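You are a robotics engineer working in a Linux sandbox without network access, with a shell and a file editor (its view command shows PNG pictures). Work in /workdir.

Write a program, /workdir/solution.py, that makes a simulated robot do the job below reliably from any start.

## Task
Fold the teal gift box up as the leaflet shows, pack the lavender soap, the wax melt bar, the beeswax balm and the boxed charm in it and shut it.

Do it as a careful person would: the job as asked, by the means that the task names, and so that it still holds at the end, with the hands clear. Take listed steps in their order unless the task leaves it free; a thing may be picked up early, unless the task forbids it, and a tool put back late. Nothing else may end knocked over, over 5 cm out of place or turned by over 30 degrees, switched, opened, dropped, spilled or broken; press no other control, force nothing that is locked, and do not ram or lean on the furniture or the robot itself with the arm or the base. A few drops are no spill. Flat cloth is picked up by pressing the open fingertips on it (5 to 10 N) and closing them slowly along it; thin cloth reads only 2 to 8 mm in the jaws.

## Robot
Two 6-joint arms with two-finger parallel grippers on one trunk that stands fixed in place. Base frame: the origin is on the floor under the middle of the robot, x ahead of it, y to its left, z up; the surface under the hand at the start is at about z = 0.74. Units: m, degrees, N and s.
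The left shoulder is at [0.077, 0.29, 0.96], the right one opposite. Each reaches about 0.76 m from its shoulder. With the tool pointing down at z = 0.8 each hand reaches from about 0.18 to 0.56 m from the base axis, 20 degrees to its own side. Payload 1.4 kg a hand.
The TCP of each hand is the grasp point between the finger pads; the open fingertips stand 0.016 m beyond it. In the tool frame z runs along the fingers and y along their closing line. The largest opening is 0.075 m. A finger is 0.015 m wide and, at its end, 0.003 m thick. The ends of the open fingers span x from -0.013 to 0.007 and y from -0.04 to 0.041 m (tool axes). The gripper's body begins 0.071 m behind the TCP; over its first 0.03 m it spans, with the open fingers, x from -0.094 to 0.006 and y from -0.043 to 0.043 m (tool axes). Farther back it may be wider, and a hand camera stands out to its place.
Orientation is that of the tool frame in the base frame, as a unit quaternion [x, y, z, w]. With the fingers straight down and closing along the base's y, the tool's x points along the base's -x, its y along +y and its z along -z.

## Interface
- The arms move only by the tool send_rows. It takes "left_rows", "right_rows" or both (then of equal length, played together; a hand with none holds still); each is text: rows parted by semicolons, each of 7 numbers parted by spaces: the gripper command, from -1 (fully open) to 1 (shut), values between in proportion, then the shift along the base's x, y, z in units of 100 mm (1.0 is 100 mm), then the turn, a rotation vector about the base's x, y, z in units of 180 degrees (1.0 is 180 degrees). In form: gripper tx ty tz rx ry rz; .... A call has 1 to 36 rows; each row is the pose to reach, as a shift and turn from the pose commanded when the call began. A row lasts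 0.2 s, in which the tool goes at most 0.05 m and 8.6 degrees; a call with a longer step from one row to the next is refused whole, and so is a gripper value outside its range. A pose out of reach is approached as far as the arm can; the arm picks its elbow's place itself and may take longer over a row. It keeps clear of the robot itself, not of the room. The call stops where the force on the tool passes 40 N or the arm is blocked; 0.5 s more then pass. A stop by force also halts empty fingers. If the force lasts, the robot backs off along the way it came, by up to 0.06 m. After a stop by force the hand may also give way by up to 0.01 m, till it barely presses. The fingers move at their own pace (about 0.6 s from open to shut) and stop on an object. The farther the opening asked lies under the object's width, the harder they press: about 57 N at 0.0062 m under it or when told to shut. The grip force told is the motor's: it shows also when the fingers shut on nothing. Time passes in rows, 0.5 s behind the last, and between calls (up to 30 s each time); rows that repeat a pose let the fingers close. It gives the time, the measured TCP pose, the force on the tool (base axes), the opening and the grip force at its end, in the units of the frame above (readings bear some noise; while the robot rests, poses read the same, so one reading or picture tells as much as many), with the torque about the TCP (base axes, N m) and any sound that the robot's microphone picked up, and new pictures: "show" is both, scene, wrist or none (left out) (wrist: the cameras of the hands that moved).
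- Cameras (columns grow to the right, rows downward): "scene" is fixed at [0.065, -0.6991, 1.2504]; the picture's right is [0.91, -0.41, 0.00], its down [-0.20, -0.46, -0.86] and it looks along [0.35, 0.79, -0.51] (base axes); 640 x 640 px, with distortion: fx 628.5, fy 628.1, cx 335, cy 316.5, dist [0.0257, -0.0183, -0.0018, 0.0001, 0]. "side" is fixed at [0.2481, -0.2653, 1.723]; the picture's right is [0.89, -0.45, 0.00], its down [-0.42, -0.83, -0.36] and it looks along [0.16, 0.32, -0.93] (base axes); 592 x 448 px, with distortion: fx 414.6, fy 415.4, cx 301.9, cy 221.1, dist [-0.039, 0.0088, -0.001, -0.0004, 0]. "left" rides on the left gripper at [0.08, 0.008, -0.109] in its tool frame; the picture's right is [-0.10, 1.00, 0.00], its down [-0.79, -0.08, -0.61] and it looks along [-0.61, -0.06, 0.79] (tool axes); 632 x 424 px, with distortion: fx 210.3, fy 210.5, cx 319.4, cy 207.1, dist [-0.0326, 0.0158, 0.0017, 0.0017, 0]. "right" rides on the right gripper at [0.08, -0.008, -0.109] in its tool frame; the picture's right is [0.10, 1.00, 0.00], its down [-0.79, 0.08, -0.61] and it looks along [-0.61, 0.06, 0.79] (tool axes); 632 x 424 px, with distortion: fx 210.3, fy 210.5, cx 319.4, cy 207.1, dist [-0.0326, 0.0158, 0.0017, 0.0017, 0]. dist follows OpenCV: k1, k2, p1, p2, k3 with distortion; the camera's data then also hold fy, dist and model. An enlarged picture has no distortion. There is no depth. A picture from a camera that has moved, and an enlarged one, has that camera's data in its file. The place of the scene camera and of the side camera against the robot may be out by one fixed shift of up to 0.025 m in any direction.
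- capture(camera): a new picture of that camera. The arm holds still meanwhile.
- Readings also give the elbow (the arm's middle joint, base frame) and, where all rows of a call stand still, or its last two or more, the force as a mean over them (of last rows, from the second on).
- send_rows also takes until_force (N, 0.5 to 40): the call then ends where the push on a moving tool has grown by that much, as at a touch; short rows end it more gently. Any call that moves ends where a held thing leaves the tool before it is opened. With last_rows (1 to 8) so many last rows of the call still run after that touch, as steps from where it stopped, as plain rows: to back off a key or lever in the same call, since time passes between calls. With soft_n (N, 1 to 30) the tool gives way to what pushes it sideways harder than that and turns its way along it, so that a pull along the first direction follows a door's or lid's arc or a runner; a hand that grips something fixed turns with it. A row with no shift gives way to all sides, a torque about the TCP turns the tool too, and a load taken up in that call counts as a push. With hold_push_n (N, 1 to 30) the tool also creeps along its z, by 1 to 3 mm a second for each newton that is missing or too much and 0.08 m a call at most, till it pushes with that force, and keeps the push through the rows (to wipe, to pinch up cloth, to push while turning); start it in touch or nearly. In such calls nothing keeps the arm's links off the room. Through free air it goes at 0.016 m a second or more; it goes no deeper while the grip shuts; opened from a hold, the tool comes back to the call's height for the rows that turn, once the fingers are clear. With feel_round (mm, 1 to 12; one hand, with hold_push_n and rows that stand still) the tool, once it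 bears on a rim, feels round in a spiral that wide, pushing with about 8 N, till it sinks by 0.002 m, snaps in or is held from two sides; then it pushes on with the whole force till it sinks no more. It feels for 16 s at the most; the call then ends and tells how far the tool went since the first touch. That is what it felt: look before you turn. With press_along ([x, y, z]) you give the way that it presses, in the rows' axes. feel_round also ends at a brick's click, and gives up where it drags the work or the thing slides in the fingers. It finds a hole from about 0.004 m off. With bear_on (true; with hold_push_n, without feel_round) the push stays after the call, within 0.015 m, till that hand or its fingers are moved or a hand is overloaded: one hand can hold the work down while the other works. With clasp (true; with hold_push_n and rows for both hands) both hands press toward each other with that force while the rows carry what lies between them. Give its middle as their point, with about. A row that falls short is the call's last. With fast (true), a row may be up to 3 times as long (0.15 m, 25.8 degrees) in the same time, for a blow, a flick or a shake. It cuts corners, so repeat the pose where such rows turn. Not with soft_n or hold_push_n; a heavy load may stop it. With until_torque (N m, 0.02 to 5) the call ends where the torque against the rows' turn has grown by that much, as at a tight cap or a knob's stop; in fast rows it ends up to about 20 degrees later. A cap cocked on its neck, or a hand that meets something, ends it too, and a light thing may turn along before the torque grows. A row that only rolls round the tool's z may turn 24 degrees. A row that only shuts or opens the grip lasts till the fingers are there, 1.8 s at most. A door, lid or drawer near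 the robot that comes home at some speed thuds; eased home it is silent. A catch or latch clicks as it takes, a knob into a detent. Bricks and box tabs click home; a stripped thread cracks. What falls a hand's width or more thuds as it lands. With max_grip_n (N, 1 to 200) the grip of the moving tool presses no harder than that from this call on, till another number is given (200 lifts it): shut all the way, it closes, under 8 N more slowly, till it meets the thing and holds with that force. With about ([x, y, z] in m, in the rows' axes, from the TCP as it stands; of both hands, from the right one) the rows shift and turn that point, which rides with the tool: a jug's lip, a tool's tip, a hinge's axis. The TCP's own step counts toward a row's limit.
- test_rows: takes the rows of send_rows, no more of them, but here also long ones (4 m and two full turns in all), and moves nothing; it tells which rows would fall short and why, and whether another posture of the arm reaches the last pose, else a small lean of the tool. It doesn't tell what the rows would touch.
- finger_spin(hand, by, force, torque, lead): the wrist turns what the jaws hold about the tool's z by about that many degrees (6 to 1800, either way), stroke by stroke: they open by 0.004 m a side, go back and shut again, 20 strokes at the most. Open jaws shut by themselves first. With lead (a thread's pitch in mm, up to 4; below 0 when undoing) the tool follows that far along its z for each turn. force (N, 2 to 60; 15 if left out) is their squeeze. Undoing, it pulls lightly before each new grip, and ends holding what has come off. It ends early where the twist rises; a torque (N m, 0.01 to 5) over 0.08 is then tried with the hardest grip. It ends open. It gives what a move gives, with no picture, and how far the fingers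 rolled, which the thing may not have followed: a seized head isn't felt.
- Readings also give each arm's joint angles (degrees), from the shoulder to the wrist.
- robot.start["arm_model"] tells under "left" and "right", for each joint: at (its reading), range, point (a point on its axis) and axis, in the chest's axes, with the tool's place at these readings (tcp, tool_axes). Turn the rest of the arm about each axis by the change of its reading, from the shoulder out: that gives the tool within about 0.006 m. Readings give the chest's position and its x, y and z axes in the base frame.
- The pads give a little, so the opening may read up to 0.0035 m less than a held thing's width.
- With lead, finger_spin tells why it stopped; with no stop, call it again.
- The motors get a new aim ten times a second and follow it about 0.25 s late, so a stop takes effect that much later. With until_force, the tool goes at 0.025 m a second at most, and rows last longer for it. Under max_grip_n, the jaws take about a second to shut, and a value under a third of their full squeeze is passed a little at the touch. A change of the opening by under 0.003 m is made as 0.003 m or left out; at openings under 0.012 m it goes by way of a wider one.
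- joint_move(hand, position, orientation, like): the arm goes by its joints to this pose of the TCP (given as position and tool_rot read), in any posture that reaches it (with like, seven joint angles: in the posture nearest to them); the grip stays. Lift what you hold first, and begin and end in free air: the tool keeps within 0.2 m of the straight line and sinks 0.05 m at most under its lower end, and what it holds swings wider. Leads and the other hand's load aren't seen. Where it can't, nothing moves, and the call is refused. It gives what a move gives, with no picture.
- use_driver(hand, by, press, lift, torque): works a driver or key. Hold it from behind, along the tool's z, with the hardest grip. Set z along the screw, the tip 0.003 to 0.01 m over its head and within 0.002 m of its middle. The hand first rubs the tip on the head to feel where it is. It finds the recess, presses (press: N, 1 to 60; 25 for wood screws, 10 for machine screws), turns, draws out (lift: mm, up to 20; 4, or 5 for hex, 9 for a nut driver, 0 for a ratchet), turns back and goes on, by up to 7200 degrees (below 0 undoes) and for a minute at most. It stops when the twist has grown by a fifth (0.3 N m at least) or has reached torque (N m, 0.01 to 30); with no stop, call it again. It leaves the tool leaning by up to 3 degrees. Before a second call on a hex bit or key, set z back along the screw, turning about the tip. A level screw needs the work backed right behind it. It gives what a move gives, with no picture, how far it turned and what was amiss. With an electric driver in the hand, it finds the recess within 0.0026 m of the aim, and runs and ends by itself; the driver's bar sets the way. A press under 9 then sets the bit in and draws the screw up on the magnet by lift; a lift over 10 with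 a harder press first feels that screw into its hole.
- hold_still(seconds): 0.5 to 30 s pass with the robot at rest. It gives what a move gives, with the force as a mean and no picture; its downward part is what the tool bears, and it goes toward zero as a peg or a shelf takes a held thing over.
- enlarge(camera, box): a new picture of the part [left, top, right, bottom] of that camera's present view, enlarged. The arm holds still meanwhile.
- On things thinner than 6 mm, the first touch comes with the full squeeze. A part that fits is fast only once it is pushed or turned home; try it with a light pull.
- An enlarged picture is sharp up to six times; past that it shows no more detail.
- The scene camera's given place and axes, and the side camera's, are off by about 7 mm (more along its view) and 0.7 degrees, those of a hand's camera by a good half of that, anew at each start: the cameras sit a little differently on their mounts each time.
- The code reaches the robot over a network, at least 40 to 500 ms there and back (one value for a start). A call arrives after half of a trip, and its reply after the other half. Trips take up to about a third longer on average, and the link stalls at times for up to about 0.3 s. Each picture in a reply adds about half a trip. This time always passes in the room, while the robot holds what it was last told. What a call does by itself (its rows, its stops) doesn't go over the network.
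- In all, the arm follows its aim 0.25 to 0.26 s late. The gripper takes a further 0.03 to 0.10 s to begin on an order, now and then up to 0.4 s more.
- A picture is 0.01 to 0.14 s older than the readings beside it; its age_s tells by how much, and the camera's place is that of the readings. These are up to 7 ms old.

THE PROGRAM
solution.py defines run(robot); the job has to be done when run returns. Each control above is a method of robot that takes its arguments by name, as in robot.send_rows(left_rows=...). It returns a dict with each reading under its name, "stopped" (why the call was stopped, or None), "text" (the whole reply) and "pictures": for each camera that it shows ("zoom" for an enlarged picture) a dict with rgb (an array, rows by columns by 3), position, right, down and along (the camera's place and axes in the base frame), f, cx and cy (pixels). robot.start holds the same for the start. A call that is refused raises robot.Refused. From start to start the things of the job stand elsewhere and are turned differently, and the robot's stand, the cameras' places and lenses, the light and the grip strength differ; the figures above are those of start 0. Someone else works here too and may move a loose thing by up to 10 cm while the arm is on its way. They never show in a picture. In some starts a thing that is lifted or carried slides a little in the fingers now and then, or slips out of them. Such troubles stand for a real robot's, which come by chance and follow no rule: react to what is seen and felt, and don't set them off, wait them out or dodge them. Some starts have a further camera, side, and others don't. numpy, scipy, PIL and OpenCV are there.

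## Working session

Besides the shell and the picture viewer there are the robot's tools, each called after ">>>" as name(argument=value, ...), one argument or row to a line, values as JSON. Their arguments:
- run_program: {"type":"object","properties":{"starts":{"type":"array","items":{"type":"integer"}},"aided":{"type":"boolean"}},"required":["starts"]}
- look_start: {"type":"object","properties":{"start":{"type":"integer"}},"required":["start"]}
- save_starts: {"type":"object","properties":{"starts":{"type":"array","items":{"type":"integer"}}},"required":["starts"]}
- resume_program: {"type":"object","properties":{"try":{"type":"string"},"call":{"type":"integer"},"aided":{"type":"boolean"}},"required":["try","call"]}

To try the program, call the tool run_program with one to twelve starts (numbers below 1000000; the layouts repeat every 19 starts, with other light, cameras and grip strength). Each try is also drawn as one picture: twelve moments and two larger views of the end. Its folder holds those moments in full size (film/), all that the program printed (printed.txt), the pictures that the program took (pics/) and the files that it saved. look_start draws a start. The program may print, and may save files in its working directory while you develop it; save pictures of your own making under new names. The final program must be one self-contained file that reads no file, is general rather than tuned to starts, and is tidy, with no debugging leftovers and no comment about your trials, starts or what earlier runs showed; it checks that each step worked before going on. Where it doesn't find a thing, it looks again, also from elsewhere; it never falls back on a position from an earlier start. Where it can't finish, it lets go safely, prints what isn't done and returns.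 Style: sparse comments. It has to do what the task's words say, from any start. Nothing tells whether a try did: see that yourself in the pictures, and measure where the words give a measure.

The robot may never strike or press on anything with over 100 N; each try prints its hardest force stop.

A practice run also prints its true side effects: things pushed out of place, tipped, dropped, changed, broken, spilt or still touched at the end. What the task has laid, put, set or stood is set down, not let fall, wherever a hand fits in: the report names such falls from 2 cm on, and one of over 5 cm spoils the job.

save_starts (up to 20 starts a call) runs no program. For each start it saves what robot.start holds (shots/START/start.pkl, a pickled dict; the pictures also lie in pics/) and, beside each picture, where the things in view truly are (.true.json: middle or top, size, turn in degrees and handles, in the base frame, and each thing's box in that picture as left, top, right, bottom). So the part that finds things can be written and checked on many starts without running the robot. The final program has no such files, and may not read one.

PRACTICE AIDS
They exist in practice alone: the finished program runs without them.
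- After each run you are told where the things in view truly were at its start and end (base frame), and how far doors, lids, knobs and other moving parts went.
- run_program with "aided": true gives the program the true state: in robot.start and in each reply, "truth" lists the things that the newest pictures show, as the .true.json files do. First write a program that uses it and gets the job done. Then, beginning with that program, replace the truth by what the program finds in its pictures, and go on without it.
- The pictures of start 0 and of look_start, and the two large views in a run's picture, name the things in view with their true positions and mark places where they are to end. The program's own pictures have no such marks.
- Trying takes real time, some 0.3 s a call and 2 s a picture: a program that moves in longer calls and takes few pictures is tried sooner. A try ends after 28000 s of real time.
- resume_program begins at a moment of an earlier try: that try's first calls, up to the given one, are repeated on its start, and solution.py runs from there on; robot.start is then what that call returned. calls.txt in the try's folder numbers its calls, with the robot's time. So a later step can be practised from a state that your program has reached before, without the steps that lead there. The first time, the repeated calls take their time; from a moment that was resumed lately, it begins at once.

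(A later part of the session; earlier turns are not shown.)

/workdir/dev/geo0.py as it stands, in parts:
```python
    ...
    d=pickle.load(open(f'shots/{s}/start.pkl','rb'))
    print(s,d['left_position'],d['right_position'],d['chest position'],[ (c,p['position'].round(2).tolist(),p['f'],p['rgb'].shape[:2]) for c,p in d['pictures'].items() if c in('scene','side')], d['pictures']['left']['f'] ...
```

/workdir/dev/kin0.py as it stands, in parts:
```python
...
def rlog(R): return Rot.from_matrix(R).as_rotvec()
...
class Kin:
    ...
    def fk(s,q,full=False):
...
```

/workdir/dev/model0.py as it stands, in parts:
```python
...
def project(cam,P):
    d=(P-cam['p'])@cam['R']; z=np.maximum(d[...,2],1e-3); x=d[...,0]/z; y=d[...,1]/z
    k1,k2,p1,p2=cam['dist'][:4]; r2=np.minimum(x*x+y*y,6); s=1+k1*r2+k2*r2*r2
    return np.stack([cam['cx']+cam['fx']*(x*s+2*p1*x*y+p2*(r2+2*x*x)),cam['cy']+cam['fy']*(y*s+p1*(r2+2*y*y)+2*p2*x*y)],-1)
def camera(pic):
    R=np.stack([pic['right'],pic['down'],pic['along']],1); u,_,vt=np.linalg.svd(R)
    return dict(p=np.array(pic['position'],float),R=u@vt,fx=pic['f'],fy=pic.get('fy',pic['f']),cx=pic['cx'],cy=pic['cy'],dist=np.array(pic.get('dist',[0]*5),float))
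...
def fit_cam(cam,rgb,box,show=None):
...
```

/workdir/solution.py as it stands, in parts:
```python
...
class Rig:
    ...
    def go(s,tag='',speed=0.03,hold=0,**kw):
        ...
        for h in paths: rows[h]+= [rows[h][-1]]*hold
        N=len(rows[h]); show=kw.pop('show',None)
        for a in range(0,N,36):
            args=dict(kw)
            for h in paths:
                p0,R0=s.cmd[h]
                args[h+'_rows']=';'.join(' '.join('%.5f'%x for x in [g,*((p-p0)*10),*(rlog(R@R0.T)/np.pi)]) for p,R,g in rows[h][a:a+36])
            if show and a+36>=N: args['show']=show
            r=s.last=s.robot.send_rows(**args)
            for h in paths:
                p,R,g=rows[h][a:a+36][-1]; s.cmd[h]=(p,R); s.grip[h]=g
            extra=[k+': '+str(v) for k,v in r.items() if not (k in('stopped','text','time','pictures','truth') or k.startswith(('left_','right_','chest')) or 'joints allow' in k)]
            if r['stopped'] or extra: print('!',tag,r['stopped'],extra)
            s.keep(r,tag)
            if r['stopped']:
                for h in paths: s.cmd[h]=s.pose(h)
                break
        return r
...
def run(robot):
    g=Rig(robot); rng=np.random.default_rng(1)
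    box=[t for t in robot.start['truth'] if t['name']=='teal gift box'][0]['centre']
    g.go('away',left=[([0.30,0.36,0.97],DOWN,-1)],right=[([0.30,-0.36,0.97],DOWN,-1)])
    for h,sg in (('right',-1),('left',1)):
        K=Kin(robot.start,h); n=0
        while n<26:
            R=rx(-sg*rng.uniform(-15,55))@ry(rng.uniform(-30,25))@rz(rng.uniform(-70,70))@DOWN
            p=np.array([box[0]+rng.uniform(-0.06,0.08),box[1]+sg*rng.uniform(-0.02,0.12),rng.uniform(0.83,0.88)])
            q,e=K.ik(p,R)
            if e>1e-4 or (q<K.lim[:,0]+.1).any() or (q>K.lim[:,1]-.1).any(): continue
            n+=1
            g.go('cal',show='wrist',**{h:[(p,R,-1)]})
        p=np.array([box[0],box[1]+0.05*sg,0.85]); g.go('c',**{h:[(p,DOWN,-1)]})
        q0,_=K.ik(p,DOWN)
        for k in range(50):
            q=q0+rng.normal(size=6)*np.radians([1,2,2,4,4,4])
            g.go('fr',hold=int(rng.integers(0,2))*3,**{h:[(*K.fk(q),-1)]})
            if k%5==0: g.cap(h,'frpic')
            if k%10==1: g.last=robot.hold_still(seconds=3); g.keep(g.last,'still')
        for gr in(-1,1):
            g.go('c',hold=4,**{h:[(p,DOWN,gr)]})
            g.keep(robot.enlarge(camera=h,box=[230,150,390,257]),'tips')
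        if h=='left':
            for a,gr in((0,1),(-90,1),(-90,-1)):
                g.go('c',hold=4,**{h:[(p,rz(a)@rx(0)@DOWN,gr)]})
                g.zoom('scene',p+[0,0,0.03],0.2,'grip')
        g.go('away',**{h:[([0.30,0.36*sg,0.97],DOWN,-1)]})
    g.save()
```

View /tmp/m.png

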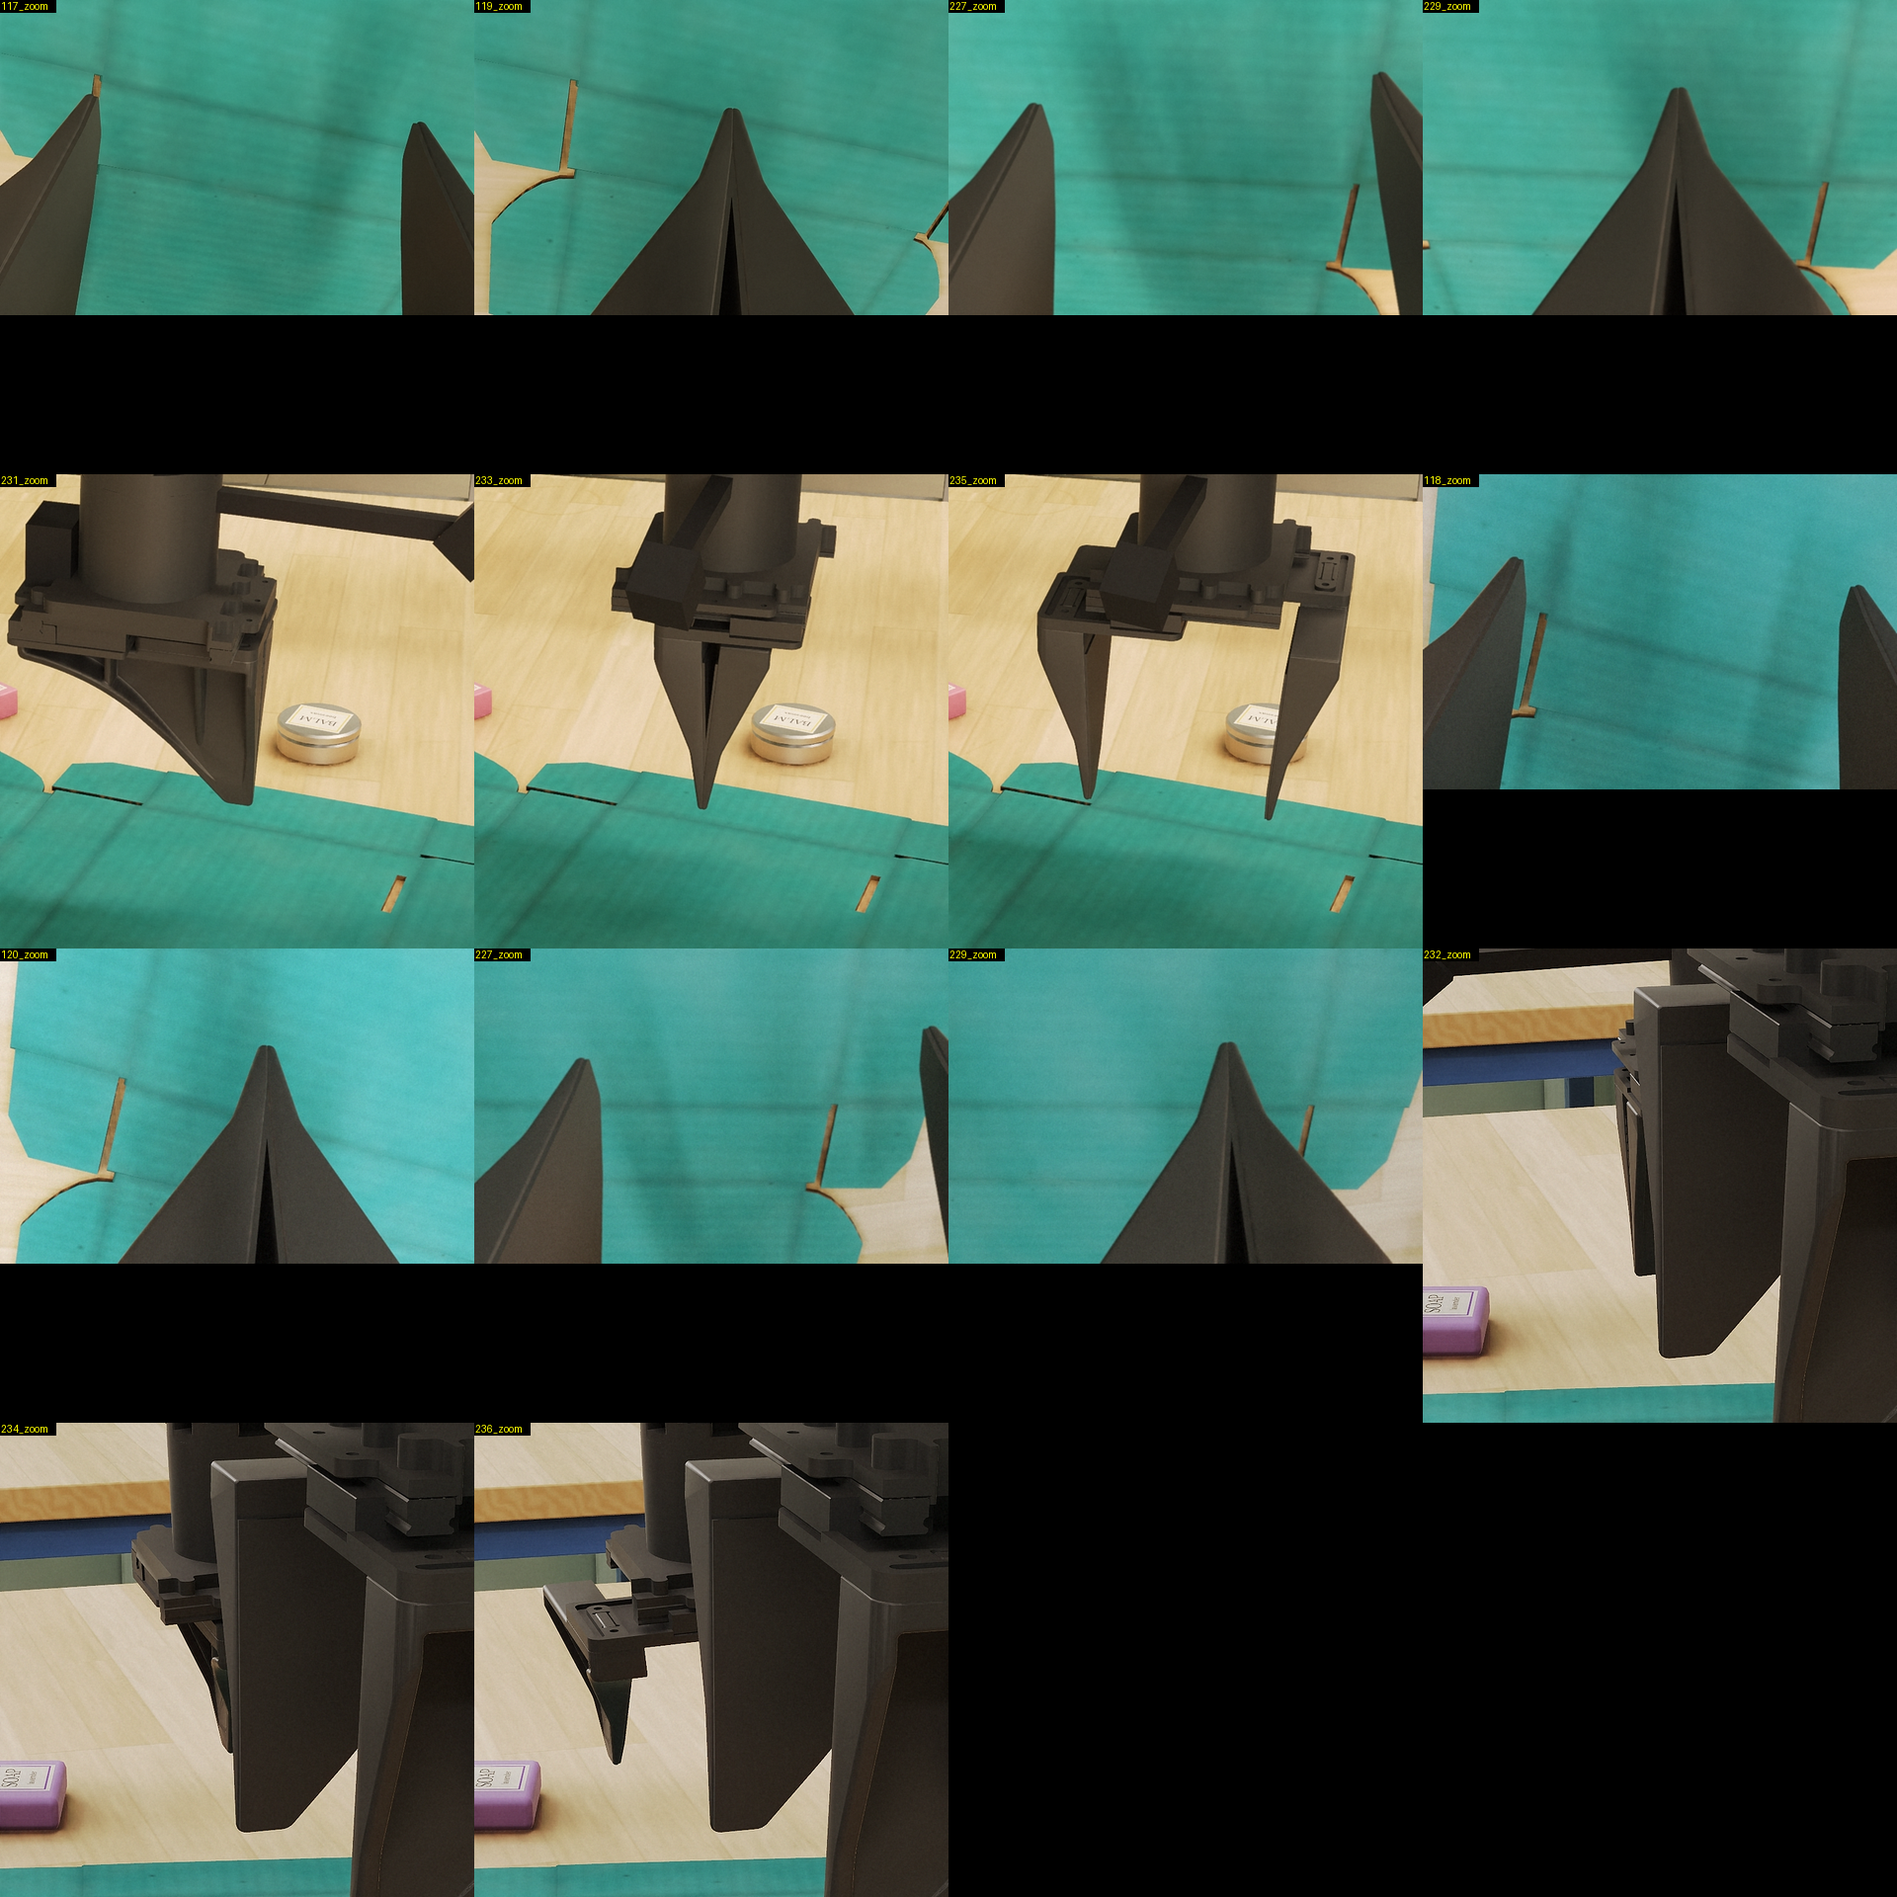

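```bash
cd /workdir; cat > dev/a4.py <<'E'
import sys; sys.path.insert(0,'dev')
from model0 import *
from kin0 import *
import pickle
np.set_printoptions(suppress=True,linewidth=220,precision=2)
out=pickle.load(open('dev/cal.pkl','rb'))
def torque(K,q):
    p,R,J,pts,axs=K.fk(q,True)
    ms=[(1.24,(pts[1]+pts[2])/2,1),(0.85,(pts[2]+pts[3])/2,2),(0.46,(pts[3]+pts[4])/2,3),(0.35,pts[5],4),(0.6,p+R@[-0.04,0,-0.095],5)]
    return np.array([sum(axs[j]@np.cross(c-pts[j],[0,0,-9.81*m]) for m,c,k in ms if k>=j) for j in range(6)])
for key,(K,D) in out.items():
    A=[];Y=[];T=[];E=[]
    for d in D[1:]:
        if 'c' not in d or d['n']<90 or d['m']>0.35: continue
        q=d['qr']; p,R,J,_,_=K.fk(q,True); c0,c=d['c0'],d['c']
        cp=np.array([0.08,0.008 if key[1]=='left' else -0.008,-0.109]); cR=d['R'].T@c0['R']
        Rt=c['R']@cR.T; pt=c['p']-Rt@cp
        y=np.r_[pt-p,rlog(Rt@R.T)]
        M=np.zeros((6,6)); M[:3,:3]=R; M[3:,3:]=R
        A.append((J,M,p));Y.append(y);T.append(torque(K,q));E.append(d['qc']-q)
    T=np.array(T);E=np.array(E);Y=np.array(Y); W=np.array([1,1,1,.2,.2,.2])*1000
    print(key,len(Y),'tau mean',T.mean(0),'sd',T.std(0))
    def fit(feats,name,show=False):
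        X=[]
        for i,(J,M,p) in enumerate(A):
            B=np.zeros((6,3));B[0,0]=B[1,1]=B[5,2]=1;B[:2,2]=-(p[1]),p[0]-0.39
            X.append(np.hstack([J,M,B]+[J*f[i] for f in feats]))
        X=np.array(X); n=X.shape[2]; pr=np.r_[[0.05]*6,[0.004]*3,[0.01]*3,.0005,.0005,.005,[0.05]*(n-15)]
        w=np.ones(len(Y))
        for it in range(5):
            XX=(X*W[:,None]*w[:,None,None]).reshape(-1,n); yy=(Y*W*w[:,None]).ravel()
            x=np.linalg.solve(XX.T@XX+np.diag(1/pr**2),XX.T@yy); r=Y-X@x; w=1/np.sqrt(1+((r*W)**2).sum(1)/25)
        print('  ',name.ljust(10),'rms',np.sqrt((r**2).mean(0))*[1e3,1e3,1e3,57,57,57],'off',np.degrees(x[:6]),'feat',np.degrees(x[15:]))
        if show: print('   mount',x[6:9]*1000,np.degrees(x[9:12]))
        return r
    fit([],'none'); fit([T],'flex'); fit([np.sign(T)],'sign'); fit([np.tanh(E/0.003)],'dir'); fit([T,np.tanh(T/0.03)],'both');r=fit([T,np.tanh(T/0.1)],'both.1',True)
E
python3 dev/a4.py
```

```text
('005_start6', 'left') 36 tau mean [ 0.    9.11  4.48  0.29  0.11 -0.01] sd [0.   1.27 0.3  0.28 0.15 0.01]
   none       rms [2.   1.87 1.97 0.32 0.35 0.42] off [ 0.74 -1.65  3.03 -5.24 -1.02 -2.49] feat []
   flex       rms [1.64 1.82 1.4  0.37 0.39 0.43] off [ 0.7  -3.84  2.07 -5.22 -1.28 -2.45] feat [0.   0.18 0.32 0.32 1.37 2.39]
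   sign       rms [1.92 1.89 2.01 0.32 0.32 0.43] off [ 0.73 -0.85  1.52 -5.29 -1.02 -2.44] feat [ 0.   -0.85  1.52  0.14  0.06  0.05]
   dir        rms [1.92 1.77 1.86 0.27 0.27 0.26] off [ 0.73 -1.62  2.97 -5.26 -1.02 -2.45] feat [-0.11 -0.13 -0.11 -0.07 -0.21 -0.32]
   both       rms [1.59 1.82 1.34 0.41 0.4  0.4 ] off [ 0.68 -1.98  1.18 -5.03 -1.28 -2.26] feat [ 0.    0.2   0.23  0.31  1.67  0.01  0.   -1.98  1.18  0.07 -0.07  1.27]
   both.1     rms [1.6  1.83 1.34 0.4  0.4  0.4 ] off [ 0.68 -1.98  1.19 -5.06 -1.27 -2.29] feat [ 0.    0.2   0.23  0.26  1.53  0.34  0.   -1.98  1.19  0.09 -0.04  3.41]
   mount [-2.93 -0.29  0.14] [-0.02 -0.83  0.1 ]
('005_start6', 'right') 36 tau mean [ 0.    8.43  4.35  0.31  0.12 -0.01] sd [0.   1.44 0.28 0.31 0.16 0.01]
   none       rms [1.14 1.09 1.4  0.35 0.35 0.4 ] off [ 0.02 -1.2   2.07 -3.04 -0.9  -0.24] feat []
   flex       rms [1.04 1.13 1.11 0.33 0.34 0.41] off [-0.03 -2.63  2.15 -2.95 -1.1  -0.16] feat [0.   0.13 0.01 0.53 1.3  2.09]
   sign       rms [1.07 1.11 1.45 0.3  0.33 0.39] off [-0.01 -0.64  1.03 -3.04 -1.   -0.17] feat [ 0.   -0.64  1.03  0.15  0.15  0.12]
   dir        rms [1.15 1.05 1.41 0.23 0.31 0.28] off [ 0.   -1.07  1.8  -2.82 -0.94 -0.32] feat [-0.11 -0.02  0.   -0.13 -0.17 -0.27]
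   both       rms [0.99 1.13 1.06 0.32 0.33 0.4 ] off [-0.06 -1.33  1.24 -2.86 -1.11 -0.07] feat [ 0.    0.13 -0.09  0.35  1.05  0.07  0.   -1.33  1.24  0.22  0.07  0.73]
   both.1     rms [1.03 1.1  1.06 0.32 0.32 0.4 ] off [-0.07 -1.32  1.26 -2.86 -1.1  -0.08] feat [ 0.    0.13 -0.1   0.19  1.19  0.22  0.   -1.32  1.26  0.34  0.03  2.16]
   mount [ 5.75  2.48 -1.75] [-0.14 -0.08 -0.04]
('005_start15', 'left') 36 tau mean [ 0.    8.65  4.35  0.18  0.12 -0.01] sd [0.   1.17 0.29 0.3  0.14 0.01]
   none       rms [2.32 1.74 1.32 0.58 0.75 0.83] off [ 1.58 -1.06  2.22 -3.7   2.62 -0.37] feat []
   flex       rms [1.74 1.77 1.37 0.54 0.61 0.85] off [ 1.57 -2.42 -0.44 -3.1   2.43 -0.33] feat [0.   0.11 0.53 1.48 2.01 1.12]
   sign       rms [1.88 1.78 1.45 0.54 0.62 0.84] off [ 1.57 -0.58  1.03 -3.56  2.78 -0.42] feat [ 0.   -0.58  1.03  0.35  0.24 -0.1 ]
   dir        rms [2.01 1.64 1.31 0.44 0.55 0.51] off [ 1.62 -0.9   1.65 -3.25  2.54 -0.28] feat [-0.19 -0.03  0.04 -0.33 -0.31 -0.68]
   both       rms [1.69 1.77 1.35 0.55 0.59 0.85] off [ 1.56 -1.24 -0.12 -2.94  2.45 -0.25] feat [ 0.    0.13  0.46  1.46  1.51  0.06  0.   -1.24 -0.12  0.05  0.16  0.74]
   both.1     rms [1.73 1.76 1.36 0.55 0.6  0.85] off [ 1.56 -1.26 -0.18 -2.95  2.42 -0.25] feat [ 0.    0.13  0.49  1.59  1.59  0.21  0.   -1.26 -0.18 -0.02  0.14  2.05]
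   mount [-2.51 -4.59  2.94] [-0.31 -0.36  0.08]
('005_start15', 'right') 36 tau mean [ 0.    9.51  4.55  0.4   0.11 -0.01] sd [0.   1.42 0.26 0.34 0.15 0.01]
   none       rms [1.94 2.29 1.51 0.75 0.62 0.78] off [-0.66  0.57  0.04  0.72 -0.72 -1.66] feat []
   flex       rms [1.84 2.29 1.27 0.66 0.56 0.74] off [-0.77  0.59 -1.45  0.75 -1.16 -1.72] feat [ 0.   -0.04  0.3   1.14  1.97  0.33]
   sign       rms [2.03 2.31 1.48 0.7  0.62 0.77] off [-0.7   0.19  0.07  0.63 -0.84 -1.66] feat [ 0.    0.19  0.07  0.17  0.21 -0.01]
   dir        rms [1.58 1.63 1.1  0.44 0.52 0.51] off [-0.77  0.66 -0.16  0.86 -0.83 -1.65] feat [-0.18 -0.14  0.01 -0.4  -0.39 -0.6 ]
   both       rms [1.83 2.27 1.26 0.66 0.55 0.74] off [-0.77  0.28 -0.85  0.79 -1.17 -1.69] feat [ 0.   -0.03  0.35  1.31  1.92  0.11  0.    0.28 -0.85 -0.1   0.01  0.11]
   both.1     rms [1.82 2.27 1.26 0.66 0.55 0.74] off [-0.77  0.28 -0.88  0.82 -1.17 -1.69] feat [ 0.   -0.03  0.36  1.36  2.15  0.06  0.    0.28 -0.88 -0.14 -0.05  0.44]
   mount [-1.76  0.4   2.13] [ 0.55 -0.55 -0.07]
```

```bash
cd /workdir; cat > dev/a5.py <<'E'
import sys; sys.path.insert(0,'dev')
from model0 import *
from kin0 import *
import pickle
np.set_printoptions(suppress=True,linewidth=220,precision=2)
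out=pickle.load(open('dev/cal.pkl','rb'))
for key,(K,D) in out.items():
    T=[];E=[]
    for a,d in zip(D,D[1:]):
        if np.abs(d['q']-a['q']).max()<1e-5 or d['t']-a['t']<1.5 or d['tag'] not in('fr','still'): continue
        p,R,J,_,_=K.fk(d['qr'],True); T.append(J.T@np.r_[d['F'],d['M']]); E.append(d['qc']-d['qr'])
    T=np.array(T);E=np.array(E)
    print(key,len(T))
    o=np.array([[*np.polyfit(E[:,j],T[:,j],1),np.corrcoef(E[:,j],T[:,j])[0,1]] for j in range(6)]); print(o.T)
E
python3 dev/a5.py
cat > dev/a6.py <<'E'
import sys; sys.path.insert(0,'dev')
from model0 import *
import pickle
np.set_printoptions(suppress=True,linewidth=220,precision=4)
for s in range(0,19,3):
    d=pickle.load(open(f'shots/{s}/start.pkl','rb'))
    for h in('left','right'):
        c=camera(d['pictures'][h]); R=Rot.from_quat(d[h+'_tool_rot']).as_matrix()
        print(s,h,R.T@(c['p']-d[h+'_position']),np.degrees(Rot.from_matrix(R.T@c['R']).as_rotvec()).round(1),c['fx'],c['cx'],c['cy'],c['dist'],np.array(d[h+'_position'])-d['arm_model'][h]['tcp'])
E
python3 dev/a6.py
```

```text
('005_start6', 'left') 39
[[ -9.37   0.77 -42.83   1.62  -3.8   -0.91]
 [ -0.01   0.     0.02  -0.06  -0.01   0.01]
 [ -0.2    0.03  -0.72   0.02  -0.42  -0.17]]
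('005_start6', 'right') 38
[[-18.48  -0.52 -43.28  -0.71  -2.83  -3.51]
 [  0.     0.13  -0.19   0.     0.01  -0.  ]
 [ -0.23  -0.02  -0.8   -0.02  -0.29  -0.42]]
('005_start15', 'left') 30
[[-16.57  -3.31 -36.16  -1.75  -2.55  -3.4 ]
 [ -0.02   0.12   0.06   0.12   0.04  -0.02]
 [ -0.25  -0.14  -0.71  -0.04  -0.2   -0.63]]
('005_start15', 'right') 38
[[-11.3   -3.29 -31.85 -14.65  -5.17  -0.69]
 [ -0.     0.03  -0.1   -0.03  -0.02   0.01]
 [ -0.28  -0.13  -0.44  -0.26  -0.45  -0.1 ]]
0 left [ 0.0815  0.0075 -0.1097] [-28.5 -31.5  91.8] 210.3 319.4 207.1 [-0.0326  0.0158  0.0017  0.0017  0.    ] [0.     0.0001 0.96  ]
0 right [ 0.0813 -0.0075 -0.1102] [-30.7 -27.8  81.1] 210.3 319.4 207.1 [-0.0326  0.0158  0.0017  0.0017  0.    ] [0.0001 0.0002 0.9599]
3 left [ 0.0785  0.0057 -0.1076] [-28.4 -31.3  91.7] 210.3 319.4 207.1 [-0.0326  0.0158  0.0017  0.0017  0.    ] [0.0001 0.     0.9599]
3 right [ 0.0809 -0.0087 -0.1103] [-30.5 -27.7  81.1] 210.3 319.4 207.1 [-0.0326  0.0158  0.0017  0.0017  0.    ] [-0.0001  0.0001  0.9601]
6 left [ 0.0804  0.0094 -0.1097] [-28.4 -31.4  91.9] 210.3 319.4 207.1 [-0.0326  0.0158  0.0017  0.0017  0.    ] [-0.0001  0.0001  0.9601]
6 right [ 0.0793 -0.007  -0.1104] [-30.6 -27.8  81.1] 210.3 319.4 207.1 [-0.0326  0.0158  0.0017  0.0017  0.    ] [-0.0001  0.0001  0.9599]
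9 left [ 0.0808  0.0092 -0.1096] [-28.5 -31.4  91.9] 210.3 319.4 207.1 [-0.0326  0.0158  0.0017  0.0017  0.    ] [0.0001 0.0001 0.96  ]
9 right [ 0.0798 -0.0067 -0.1106] [-30.7 -27.7  81.2] 210.3 319.4 207.1 [-0.0326  0.0158  0.0017  0.0017  0.    ] [-0.0001  0.      0.9598]
12 left [ 0.0812  0.0085 -0.11  ] [-28.6 -31.3  91.9] 210.3 319.4 207.1 [-0.0326  0.0158  0.0017  0.0017  0.    ] [-0.0002  0.0002  0.96  ]
12 right [ 0.0803 -0.0071 -0.1106] [-30.7 -27.6  81.1] 210.3 319.4 207.1 [-0.0326  0.0158  0.0017  0.0017  0.    ] [0.     0.0001 0.9599]
15 left [ 0.0789  0.0072 -0.1097] [-28.5 -31.3  91.7] 210.3 319.4 207.1 [-0.0326  0.0158  0.0017  0.0017  0.    ] [-0.0001 -0.0001  0.9601]
15 right [ 0.0801 -0.0088 -0.1099] [-30.6 -27.7  81. ] 210.3 319.4 207.1 [-0.0326  0.0158  0.0017  0.0017  0.    ] [-0.0001  0.      0.9602]
18 left [ 0.0796  0.0059 -0.1098] [-28.5 -31.4  91.8] 210.3 319.4 207.1 [-0.0326  0.0158  0.0017  0.0017  0.    ] [0.   0.   0.96]
18 right [ 0.0809 -0.009  -0.1103] [-30.6 -27.8  81.2] 210.3 319.4 207.1 [-0.0326  0.0158  0.0017  0.0017  0.    ] [ 0.     -0.0001  0.96  ]
```

```bash
cd /workdir; cat > dev/a6.py <<'E'
import sys; sys.path.insert(0,'dev')
from model0 import *
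import pickle
np.set_printoptions(suppress=True,linewidth=220,precision=4)
A={'left':[],'right':[]}
for s in range(0,19):
    d=pickle.load(open(f'shots/{s}/start.pkl','rb'))
    for h in('left','right'):
        m=d['arm_model'][h]; R=np.array(m['tool_axes']).T; c=camera(d['pictures'][h])
        p6=np.array(m['point'][6])+d['chest position']
        # apexes
        rgb=d['pictures'][h]['rgb']; V=rgb.max(-1).astype(float); ap=[]
        Rr=Rot.from_quat(d[h+'_tool_rot']).as_matrix()
        for sg in(-1,1):
            q=project(c,np.array(d[h+'_position'])+Rr@[0.0055,sg*0.0385,0.016])
            ap+=list(q)
        A[h].append(np.r_[R.T@(np.array(m['tcp'])-m['point'][6]),R.T@(c['p']-p6)])
for h in A: print(h,np.mean(A[h],0),np.std(A[h],0))
E
python3 dev/a6.py
```

```text
left [ 0.044  -0.      0.131   0.1245  0.0076  0.0214] [0.     0.     0.     0.0011 0.0011 0.0006]
right [ 0.044   0.      0.131   0.1243 -0.0077  0.021 ] [0.     0.     0.     0.0009 0.0009 0.0008]
```

```bash
cd /workdir; cat > dev/p1_geom.py <<'E'
import cv2
import numpy as np
from scipy.spatial.transform import Rotation

SIDES = ('left', 'right')
SIGN = {'left': 1, 'right': -1}
TABLE = 0.74
CARD = 0.0028
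MM = 0.001


def turn(vector):
    return cv2.Rodrigues(np.asarray(vector, float))[0]


def turn_vector(R):
    return Rotation.from_matrix(R).as_rotvec()


def frame(p=(0, 0, 0), R=None):
    T = np.eye(4)
    T[:3, 3] = p
    if R is not None:
        T[:3, :3] = R
    return T


def rx(deg):
    return turn([np.radians(deg), 0, 0])


def ry(deg):
    return turn([0, np.radians(deg), 0])


def rz(deg):
    return turn([0, 0, np.radians(deg)])


def about(point, R):
    return frame(point - R @ point, R)


def carry(T, points):
    return np.asarray(points, float) @ T[:3, :3].T + T[:3, 3]


def invert(T):
    return frame(-T[:3, :3].T @ T[:3, 3], T[:3, :3].T)


def gap(A, B):
    """The shift and turn, in base axes, that lead from pose A to pose B."""
    return np.r_[B[:3, 3] - A[:3, 3], turn_vector(B[:3, :3] @ A[:3, :3].T)]


def nudged(T, step):
    return frame(T[:3, 3] + step[:3], turn(step[3:]) @ T[:3, :3])


def squared(R):
    u, _, vt = np.linalg.svd(R)
    return u @ vt


def unit(v):
    v = np.asarray(v, float)
    return v / (np.linalg.norm(v, axis=-1, keepdims=True) + 1e-12)


def wrap(angle, period=360):
    return (angle + period / 2) % period - period / 2


DOWN = np.diag([-1.0, 1.0, -1.0])

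E
cat > dev/p2_arm.py <<'E'

class Arm:
    """Kinematics of one arm, with the error between its readings and its true pose."""
    FRICTION = np.radians([0.3, 1.15, 0.75, 0.6, 0.6, 0.6])
    FLEX = np.radians([0.0, 0.12, 0.25, 1.0, 1.5, 0.0])
    STIFFNESS = np.array([80.0, 80.0, 80.0, 10.0, 10.0, 10.0])
    JOINTS = [0, 1, 3, 4, 5, 6]

    def __init__(self, side, start):
        model = start['arm_model'][side]
        chest = np.round(start['chest position'], 3)
        self.side = side
        self.at = np.radians(model['at'])[self.JOINTS]
        self.limits = np.radians(model['range'])[self.JOINTS]
        self.points = np.array(model['point'])[self.JOINTS] + chest
        self.axes = unit(np.array(model['axis'])[self.JOINTS])
        self.home = frame(np.array(model['tcp']) + chest, squared(np.array(model['tool_axes']).T))
        self.offset = np.zeros(6)
        self.flex = self.FLEX.copy()
        self.local = np.zeros(6)
        self.grip = -1.0
        self.read(start)
        self.order = self.q.copy()
        self.sent = self.fk(self.q)
        pic = start['pictures'][side]
        axes = squared(np.stack([pic['right'], pic['down'], pic['along']], 1))
        self.mount = frame([0.0804, 0.0077 * SIGN[side], -0.1098], self.home[:3, :3].T @ axes)

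    def chain(self, q):
        R, t = np.eye(3), np.zeros(3)
        points, axes = np.empty((6, 3)), np.empty((6, 3))
        for j, (p, a) in enumerate(zip(self.points, self.axes)):
            points[j], axes[j] = R @ p + t, R @ a
            R = R @ turn(a * (q[j] - self.at[j]))
            t = points[j] - R @ p
        return frame(t, R) @ self.home, points, axes

    def fk(self, q):
        return self.chain(q)[0]

    def jacobian(self, q):
        T, points, axes = self.chain(q)
        return T, np.vstack([np.cross(axes, T[:3, 3] - points).T, axes.T])

    def ik(self, target, q):
        q = q.copy()
        for _ in range(40):
            T, J = self.jacobian(q)
            error = gap(T, target)
            if np.abs(error).max() < 2e-5:
                return q
            step = np.linalg.solve(J.T @ J + 1e-5 * np.eye(6), J.T @ error)
            q += step * min(1.0, 0.4 / np.abs(step).max())
        return None

    def weight(self, q):
        T, p, axes = self.chain(q)
        masses = np.array([0, 1.24, 0.85, 0.46, 0.35, 0.6])
        centres = np.array([p[0], (p[1] + p[2]) / 2, (p[2] + p[3]) / 2, (p[3] + p[4]) / 2, p[5],
                            carry(T, [-0.04, 0, -0.095])])
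        moment = np.cumsum((masses[:, None] * centres)[::-1], 0)[::-1]
        moment -= np.cumsum(masses[::-1])[::-1, None] * p
        return (axes * np.cross(moment, [0, 0, -9.81])).sum(1)

    def slack(self, q):
        return self.offset + self.local + self.flex * self.weight(q)

    def read(self, reply):
        q = np.radians(reply[self.side + '_joint angles'])[self.JOINTS]
        T, J = self.jacobian(q)
        J = J[:3]
        self.q = q + J.T @ np.linalg.solve(J @ J.T + 0.04 * np.eye(3), reply[self.side + '_position'] - T[:3, 3])
        self.opening = reply[self.side + '_opening']
        self.force = np.array(reply[self.side + '_wrist_force'])

    def pose(self):
        return self.fk(self.q + self.slack(self.q))

    def solve(self, target, seed):
        """The joint readings at which the tool truly is at the target, or None."""
        q = self.ik(target, seed + self.slack(seed))
        if q is None:
            return None
        q = q - self.slack(q - self.slack(q))
        return q if self.margin(q) > 0 else None

    def margin(self, q):
        return np.degrees(min((q - self.limits[:, 0]).min(), (self.limits[:, 1] - q).min())) - 2

E
cat > dev/x_rig.py <<'E'

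import pickle, sys
np.set_printoptions(suppress=True, linewidth=200, precision=4)
class Fail(Exception): pass
def tip_point(opening, finger):
    return np.array([0.0, finger*(opening/2+0.001), 0.016])
def grip_for(opening): return float(np.clip(1-2*opening/0.075,-1,1))

class Rig:
    def __init__(s, robot):
        s.robot=robot; s.calls=0; s.log=[]
        s.arms={h:Arm(h,robot.start) for h in SIDES}
        s.goal={h:s.arms[h].q.copy() for h in SIDES}
        s.lean={h:np.zeros(6) for h in SIDES}
        s.views={h:[] for h in SIDES}
        s.fixed={c:{k:v for k,v in p.items() if k!='rgb'}|{'shape':p['rgb'].shape} for c,p in robot.start['pictures'].items() if c not in SIDES}
        s.truth={}
    def call(s,name,**kw):
        r=getattr(s.robot,name)(**kw); s.calls+=1
        if 'left_position' in r:
            for a in s.arms.values(): a.read(r)
            s.time=r['time']
        if r.get('pictures'):
            for t in r.get('truth',[]): s.truth[t['name'].replace('teal gift box ','')]=t|{'call':s.calls}
        s.log.append(dict(name=name,r=r,q={h:a.q.copy() for h,a in s.arms.items()},order={h:a.order.copy() for h,a in s.arms.items()}))
        extra=[k+': '+str(v) for k,v in r.items() if not (k in('stopped','text','time','pictures','truth') or k.startswith(('left_','right_','chest')) or 'joints allow' in k)]
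        if r['stopped'] or extra: print('!',s.calls,r['stopped'],extra)
        return r
    def checkpoint(s,name):
        robot,log=s.robot,s.log; s.robot=None; s.log=[]
        pickle.dump(s.__dict__,open(name+'.pkl','wb')); s.robot,s.log=robot,log
        print('checkpoint',name,'call',s.calls)
    @classmethod
    def resume(c,robot,path):
        s=c.__new__(c); s.__dict__.update(pickle.load(open(path,'rb'))); s.robot=robot
        return s
    def save(s): pickle.dump(s.log,open('log.pkl','wb'))
    def send(s,orders,grips,**kw):
        n=len(next(iter(orders.values())))
        for a in range(0,n,36):
            args=dict(kw); last={}
            for h,qs in orders.items():
                arm=s.arms[h]; rows=[]
                for q,g in zip(qs[a:a+36],grips[h][a:a+36]):
                    T=arm.fk(q); d=gap(arm.sent,T)
                    rows.append(' '.join('%.5f'%x for x in [g,*(d[:3]*10),*(d[3:]/np.pi)]))
                args[h+'_rows']=';'.join(rows); last[h]=(q,T,g)
            for h,(q,T,g) in last.items(): s.arms[h].order=q; s.arms[h].sent=T; s.arms[h].grip=g
            r=s.call('send_rows',**args)
            if r['stopped']: raise Fail(r['stopped'])
    def move(s,step=0.03,deg=6,hold=2,**paths):
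        """paths: hand -> list of (T, opening[, force])"""
        n=len(next(iter(paths.values())))
        prev={h:s.arms[h].fk(s.goal[h]+s.arms[h].slack(s.goal[h])) for h in paths}
        orders={h:[] for h in paths}; grips={h:[] for h in paths}
        force={h:getattr(s.arms[h],'push',np.zeros(3)) for h in paths}; gp={h:s.arms[h].grip for h in paths}
        for i in range(n):
            d={h:gap(prev[h],paths[h][i][0]) for h in paths}
            k=int(np.ceil(max(max(np.linalg.norm(x[:3])/step,np.degrees(np.linalg.norm(x[3:]))/deg,1e-3) for x in d.values())))
            for h in paths:
                arm=s.arms[h]; w=paths[h][i]; F=np.array(w[2] if len(w)>2 else [0,0,0],float); g=grip_for(w[1])
                for j in range(1,k+1):
                    q=arm.solve(nudged(prev[h],d[h]*j/k),s.goal[h])
                    if q is None: raise Fail(f'{h} out of reach {w[0][:3,3]} from {np.degrees(s.goal[h])}')
                    s.lean[h]=np.clip(s.lean[h]+(q-s.goal[h])/np.radians(0.15),-1,1); s.goal[h]=q
                    f=force[h]+(F-force[h])*j/k
                    orders[h].append(q+s.lean[h]*arm.FRICTION+arm.jacobian(q)[1][:3].T@f/arm.STIFFNESS); grips[h].append(gp[h]+(g-gp[h])*j/k)
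                prev[h]=w[0]; force[h]=F; arm.push=F; gp[h]=g
        for h in paths: orders[h]+=[orders[h][-1]]*hold; grips[h]+=[grips[h][-1]]*hold
        s.send(orders,grips)
    def settle(s,*hands,tol=0.0008,n=5):
        for _ in range(n):
            orders={}
            for h in hands:
                arm=s.arms[h]; e=gap(arm.fk(arm.q),arm.fk(s.goal[h]))
                if np.linalg.norm(e[:3])>tol or np.linalg.norm(e[3:])>0.02:
                    dq=s.goal[h]-arm.q; sg=np.clip(dq/np.radians(0.12),-1,1)
                    stuck=arm.order-arm.q
                    o=np.where(np.abs(sg)<1,arm.order+0.5*dq,s.goal[h]+sg*np.maximum(arm.FRICTION*0.8,np.minimum(stuck*sg,arm.FRICTION*1.8)))
                    orders[h]=[o]*3; s.lean[h]=np.clip((o-s.goal[h])/arm.FRICTION,-1,1)
            if not orders: break
            s.send(orders,{h:[s.arms[h].grip]*3 for h in orders})
    def say(s,h,tag='',B=None):
        a=s.arms[h]; e=gap(a.fk(s.goal[h]),a.fk(a.q))
        if B is not None: e=np.r_[B[:3,:3].T@e[:3],B[:3,:3].T@e[3:]]
        print(s.calls,tag,h[0],'err',(e[:3]*1000).round(1),np.degrees(e[3:]).round(1),'F',a.force,'op',a.opening)
    def zoom(s,cam,centre,size):
        pic=s.fixed[cam]
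        d=np.array(centre)-pic['position']; z=d@pic['along']
        u=pic['cx']+pic['f']*(d@pic['right'])/z; v=pic['cy']+pic['f']*(d@pic['down'])/z
        H,W=pic['shape'][:2]; a=min(pic['f']*size/z/2,W/2); b=a*H/W
        u=np.clip(u,a,W-a); v=np.clip(v,b,H-b)
        return s.call('enlarge',camera=cam,box=[int(u-a),int(v-b),int(u+a),int(v+b)])
    def angles(s,tag='',cams=('side',)):
        c0=s.calls
        for c in cams: s.call('capture',camera=c)
        b=s.truth['teal gift box']
        print(s.calls,tag,b['centre'],b['yaw'],b['tilt'],{''.join(w[0] for w in k.split())+k[-1]:t['now'] for k,t in s.truth.items() if 'now' in t and t['call']>c0 and abs(t['now'])>0.6})
E
cat > dev/x_cal.py <<'E'

def apex(pic, mount, opening, fingers):
    cam=camera(pic); cam.update(p=mount[:3,3],R=mount[:3,:3]); V=cv2.GaussianBlur(pic['rgb'].max(-1).astype('f4'),(0,0),0.8); out=[]
    for f in fingers:
        P=np.array([0.0055,f*(opening/2+0.001),0.016]); q=project(cam,P); up=unit(q-project(cam,P-[0,0,0.002]))
        up=unit(project(cam,P+[0.002,0,0])-q)
        r=int(cam['fx']*0.075); x,y=q.astype(int); x0,y0=max(x-r,0),max(y-r,0); sub=V[y0:y+int(1.5*r),x0:x+r]
        lo,hi=np.percentile(sub[-r//3:],5),np.median(sub[:r//3]); m=(sub<(lo+hi)/2+0.05*(hi-lo)).astype('u1')
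        n,lab,st,_=cv2.connectedComponentsWithStats(m); k=1+np.argmax(st[1:,4]); ys,xs=np.nonzero(lab==k)
        pts=np.c_[xs+x0,ys+y0].astype(float); hgt=pts@up; top=pts[hgt>hgt.max()-cam['fx']*0.004].mean(0); top+=up*(hgt.max()+0.3-top@up)
        out.append((P,top,cam))
    return out
def fit_mount(found, mount):
    d=np.zeros(3)
    res=lambda d:np.concatenate([(project(dict(c,p=c['p']+d),P)-q)/c['fx']*0.15 for P,q,c in found])
    for _ in range(4):
        r=res(d); J=np.stack([(res(d+e*1e-5)-r)/1e-5 for e in np.eye(3)],1); d-=np.linalg.lstsq(J,r,rcond=None)[0]
    print('mount',(d*1000).round(1),(res(d)*1000).round(1))
    return frame(mount[:3,3]+d,mount[:3,:3])
def look(g,h,box):
    arm=g.arms[h]; pic=g.call('capture',camera=h)['pictures'][h]; cam=camera(pic); T=arm.pose()@arm.mount; cam.update(p=T[:3,3],R=T[:3,:3])
    c,n,m=fit_cam(cam,pic['rgb'],box); true=frame(c['p'],c['R'])@invert(arm.mount); e=gap(arm.pose(),true)
    print('look',h,n,round(m,2),(e[:3]*1000).round(1),np.degrees(e[3:]).round(1))
    g.views[h].append((arm.q.copy(),true)); arm.local=np.zeros(6)
    W=np.array([1,1,1,.25,.25,.25])/0.001
    A=[];Y=[]
    for q,T in g.views[h]:
        tau=arm.weight(q); qq=q+arm.slack(q); F,J=arm.jacobian(qq)
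        A.append(np.hstack([J,J*tau])*W[:,None]); Y.append(gap(F,T)*W)
    pr=np.r_[[0.06]*6,np.radians([0.01,0.08,0.2,0.7,0.7,0.01])]; x0=np.r_[arm.offset,arm.flex-arm.FLEX]
    A=np.vstack(A+[np.diag(1/pr)]); Y=np.concatenate(Y+[-x0/pr]); x=np.linalg.lstsq(A,Y,rcond=None)[0]
    arm.offset=arm.offset+x[:6]; arm.flex=arm.flex+x[6:]
    return true
def setup(robot):
    g=Rig(robot); t=[t for t in robot.start['truth'] if t['name']=='teal gift box'][0]
    g.box=(np.array(t['centre'][:2]),np.radians(t['yaw'])); g.B=B=frame([*t['centre'][:2],TABLE],rz(t['yaw']+90))
    g.move(**{h:[(frame([0.33,0.22*SIGN[h],0.93],DOWN),0.075)] for h in SIDES})
    for h in SIDES:
        sg=SIGN[h]; arm=g.arms[h]
        for k,(p,R) in enumerate([([0,0.06*sg,0.12],DOWN),([0,0.12*sg,0.06],rx(-45*sg)@DOWN),([0,0.02*sg,0.06],DOWN)]):
            g.move(hold=5,**{h:[(B@frame(p,R),0.075)]})
            if k==0:
                f=apex(g.call('enlarge',camera=h,box=[225,145,415,272])['pictures']['zoom'],arm.mount,arm.opening,(-1,1))
                arm.mount=fit_mount(f,arm.mount)
            look(g,h,g.box)
        g.move(**{h:[(B@frame([0,0.16*sg,0.12],rx(-25*sg)@DOWN),0.075)]})
    g.checkpoint('cal')
    return g
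def at(g,p,R,opening=0.0,finger=0,F=(0,0,0)):
    return (g.B@frame(np.array(p)*MM-R@tip_point(opening,finger),R),opening,g.B[:3,:3]@np.array(F,float))
E
cat > dev/e3.py <<'E'

def run(robot):
    g=setup(robot); B=g.B
    try:
        RL=rx(-25)@DOWN; RR=rx(45)@DOWN
        g.move(left=[at(g,[0,20,25],RL)],right=[at(g,[0,-150,20],RR,0.075,-1)])
        g.settle('left','right'); g.say('left'); g.say('right')
        look(g,'left',g.box);look(g,'right',g.box)
        for z in (10,6,3,0,-3):
            g.move(left=[at(g,[0,20,z],RL)],right=[at(g,[0,-150,z],RR,0.075,-1)],step=0.004)
            g.say('left',z,B); g.say('right',z,B)
        g.move(left=[at(g,[0,20,3],RL,F=(0,0,-8))],right=[at(g,[0,-150,0],RR,0.075,-1,F=(0,0,-2))]); g.say('left','',B); g.say('right','',B)
        g.checkpoint('down')
        g.call('capture',camera='right')
        for y in (-140,-135,-130,-120,-110):
            g.move(right=[at(g,[0,y,0],RR,0.075,-1,F=(0,0,-2))],step=0.004); g.say('right',y,B)
            g.angles(y,('right',))
        for z in (5,10,20,30):
            g.move(right=[at(g,[0,-110,z],RR,0.075,-1)],step=0.004); g.say('right',z,B)
            g.angles(z,('right',))
    finally: g.save()
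E
cat > dev/bx.sh <<'E'
cd /workdir; cat dev/p1_geom.py dev/p2_arm.py dev/model0.py dev/x_rig.py dev/x_cal.py dev/$1.py > solution.py; python3 -c "import ast;ast.parse(open('solution.py').read())"
E
sh dev/bx.sh e3
```

```text
(no output)
```

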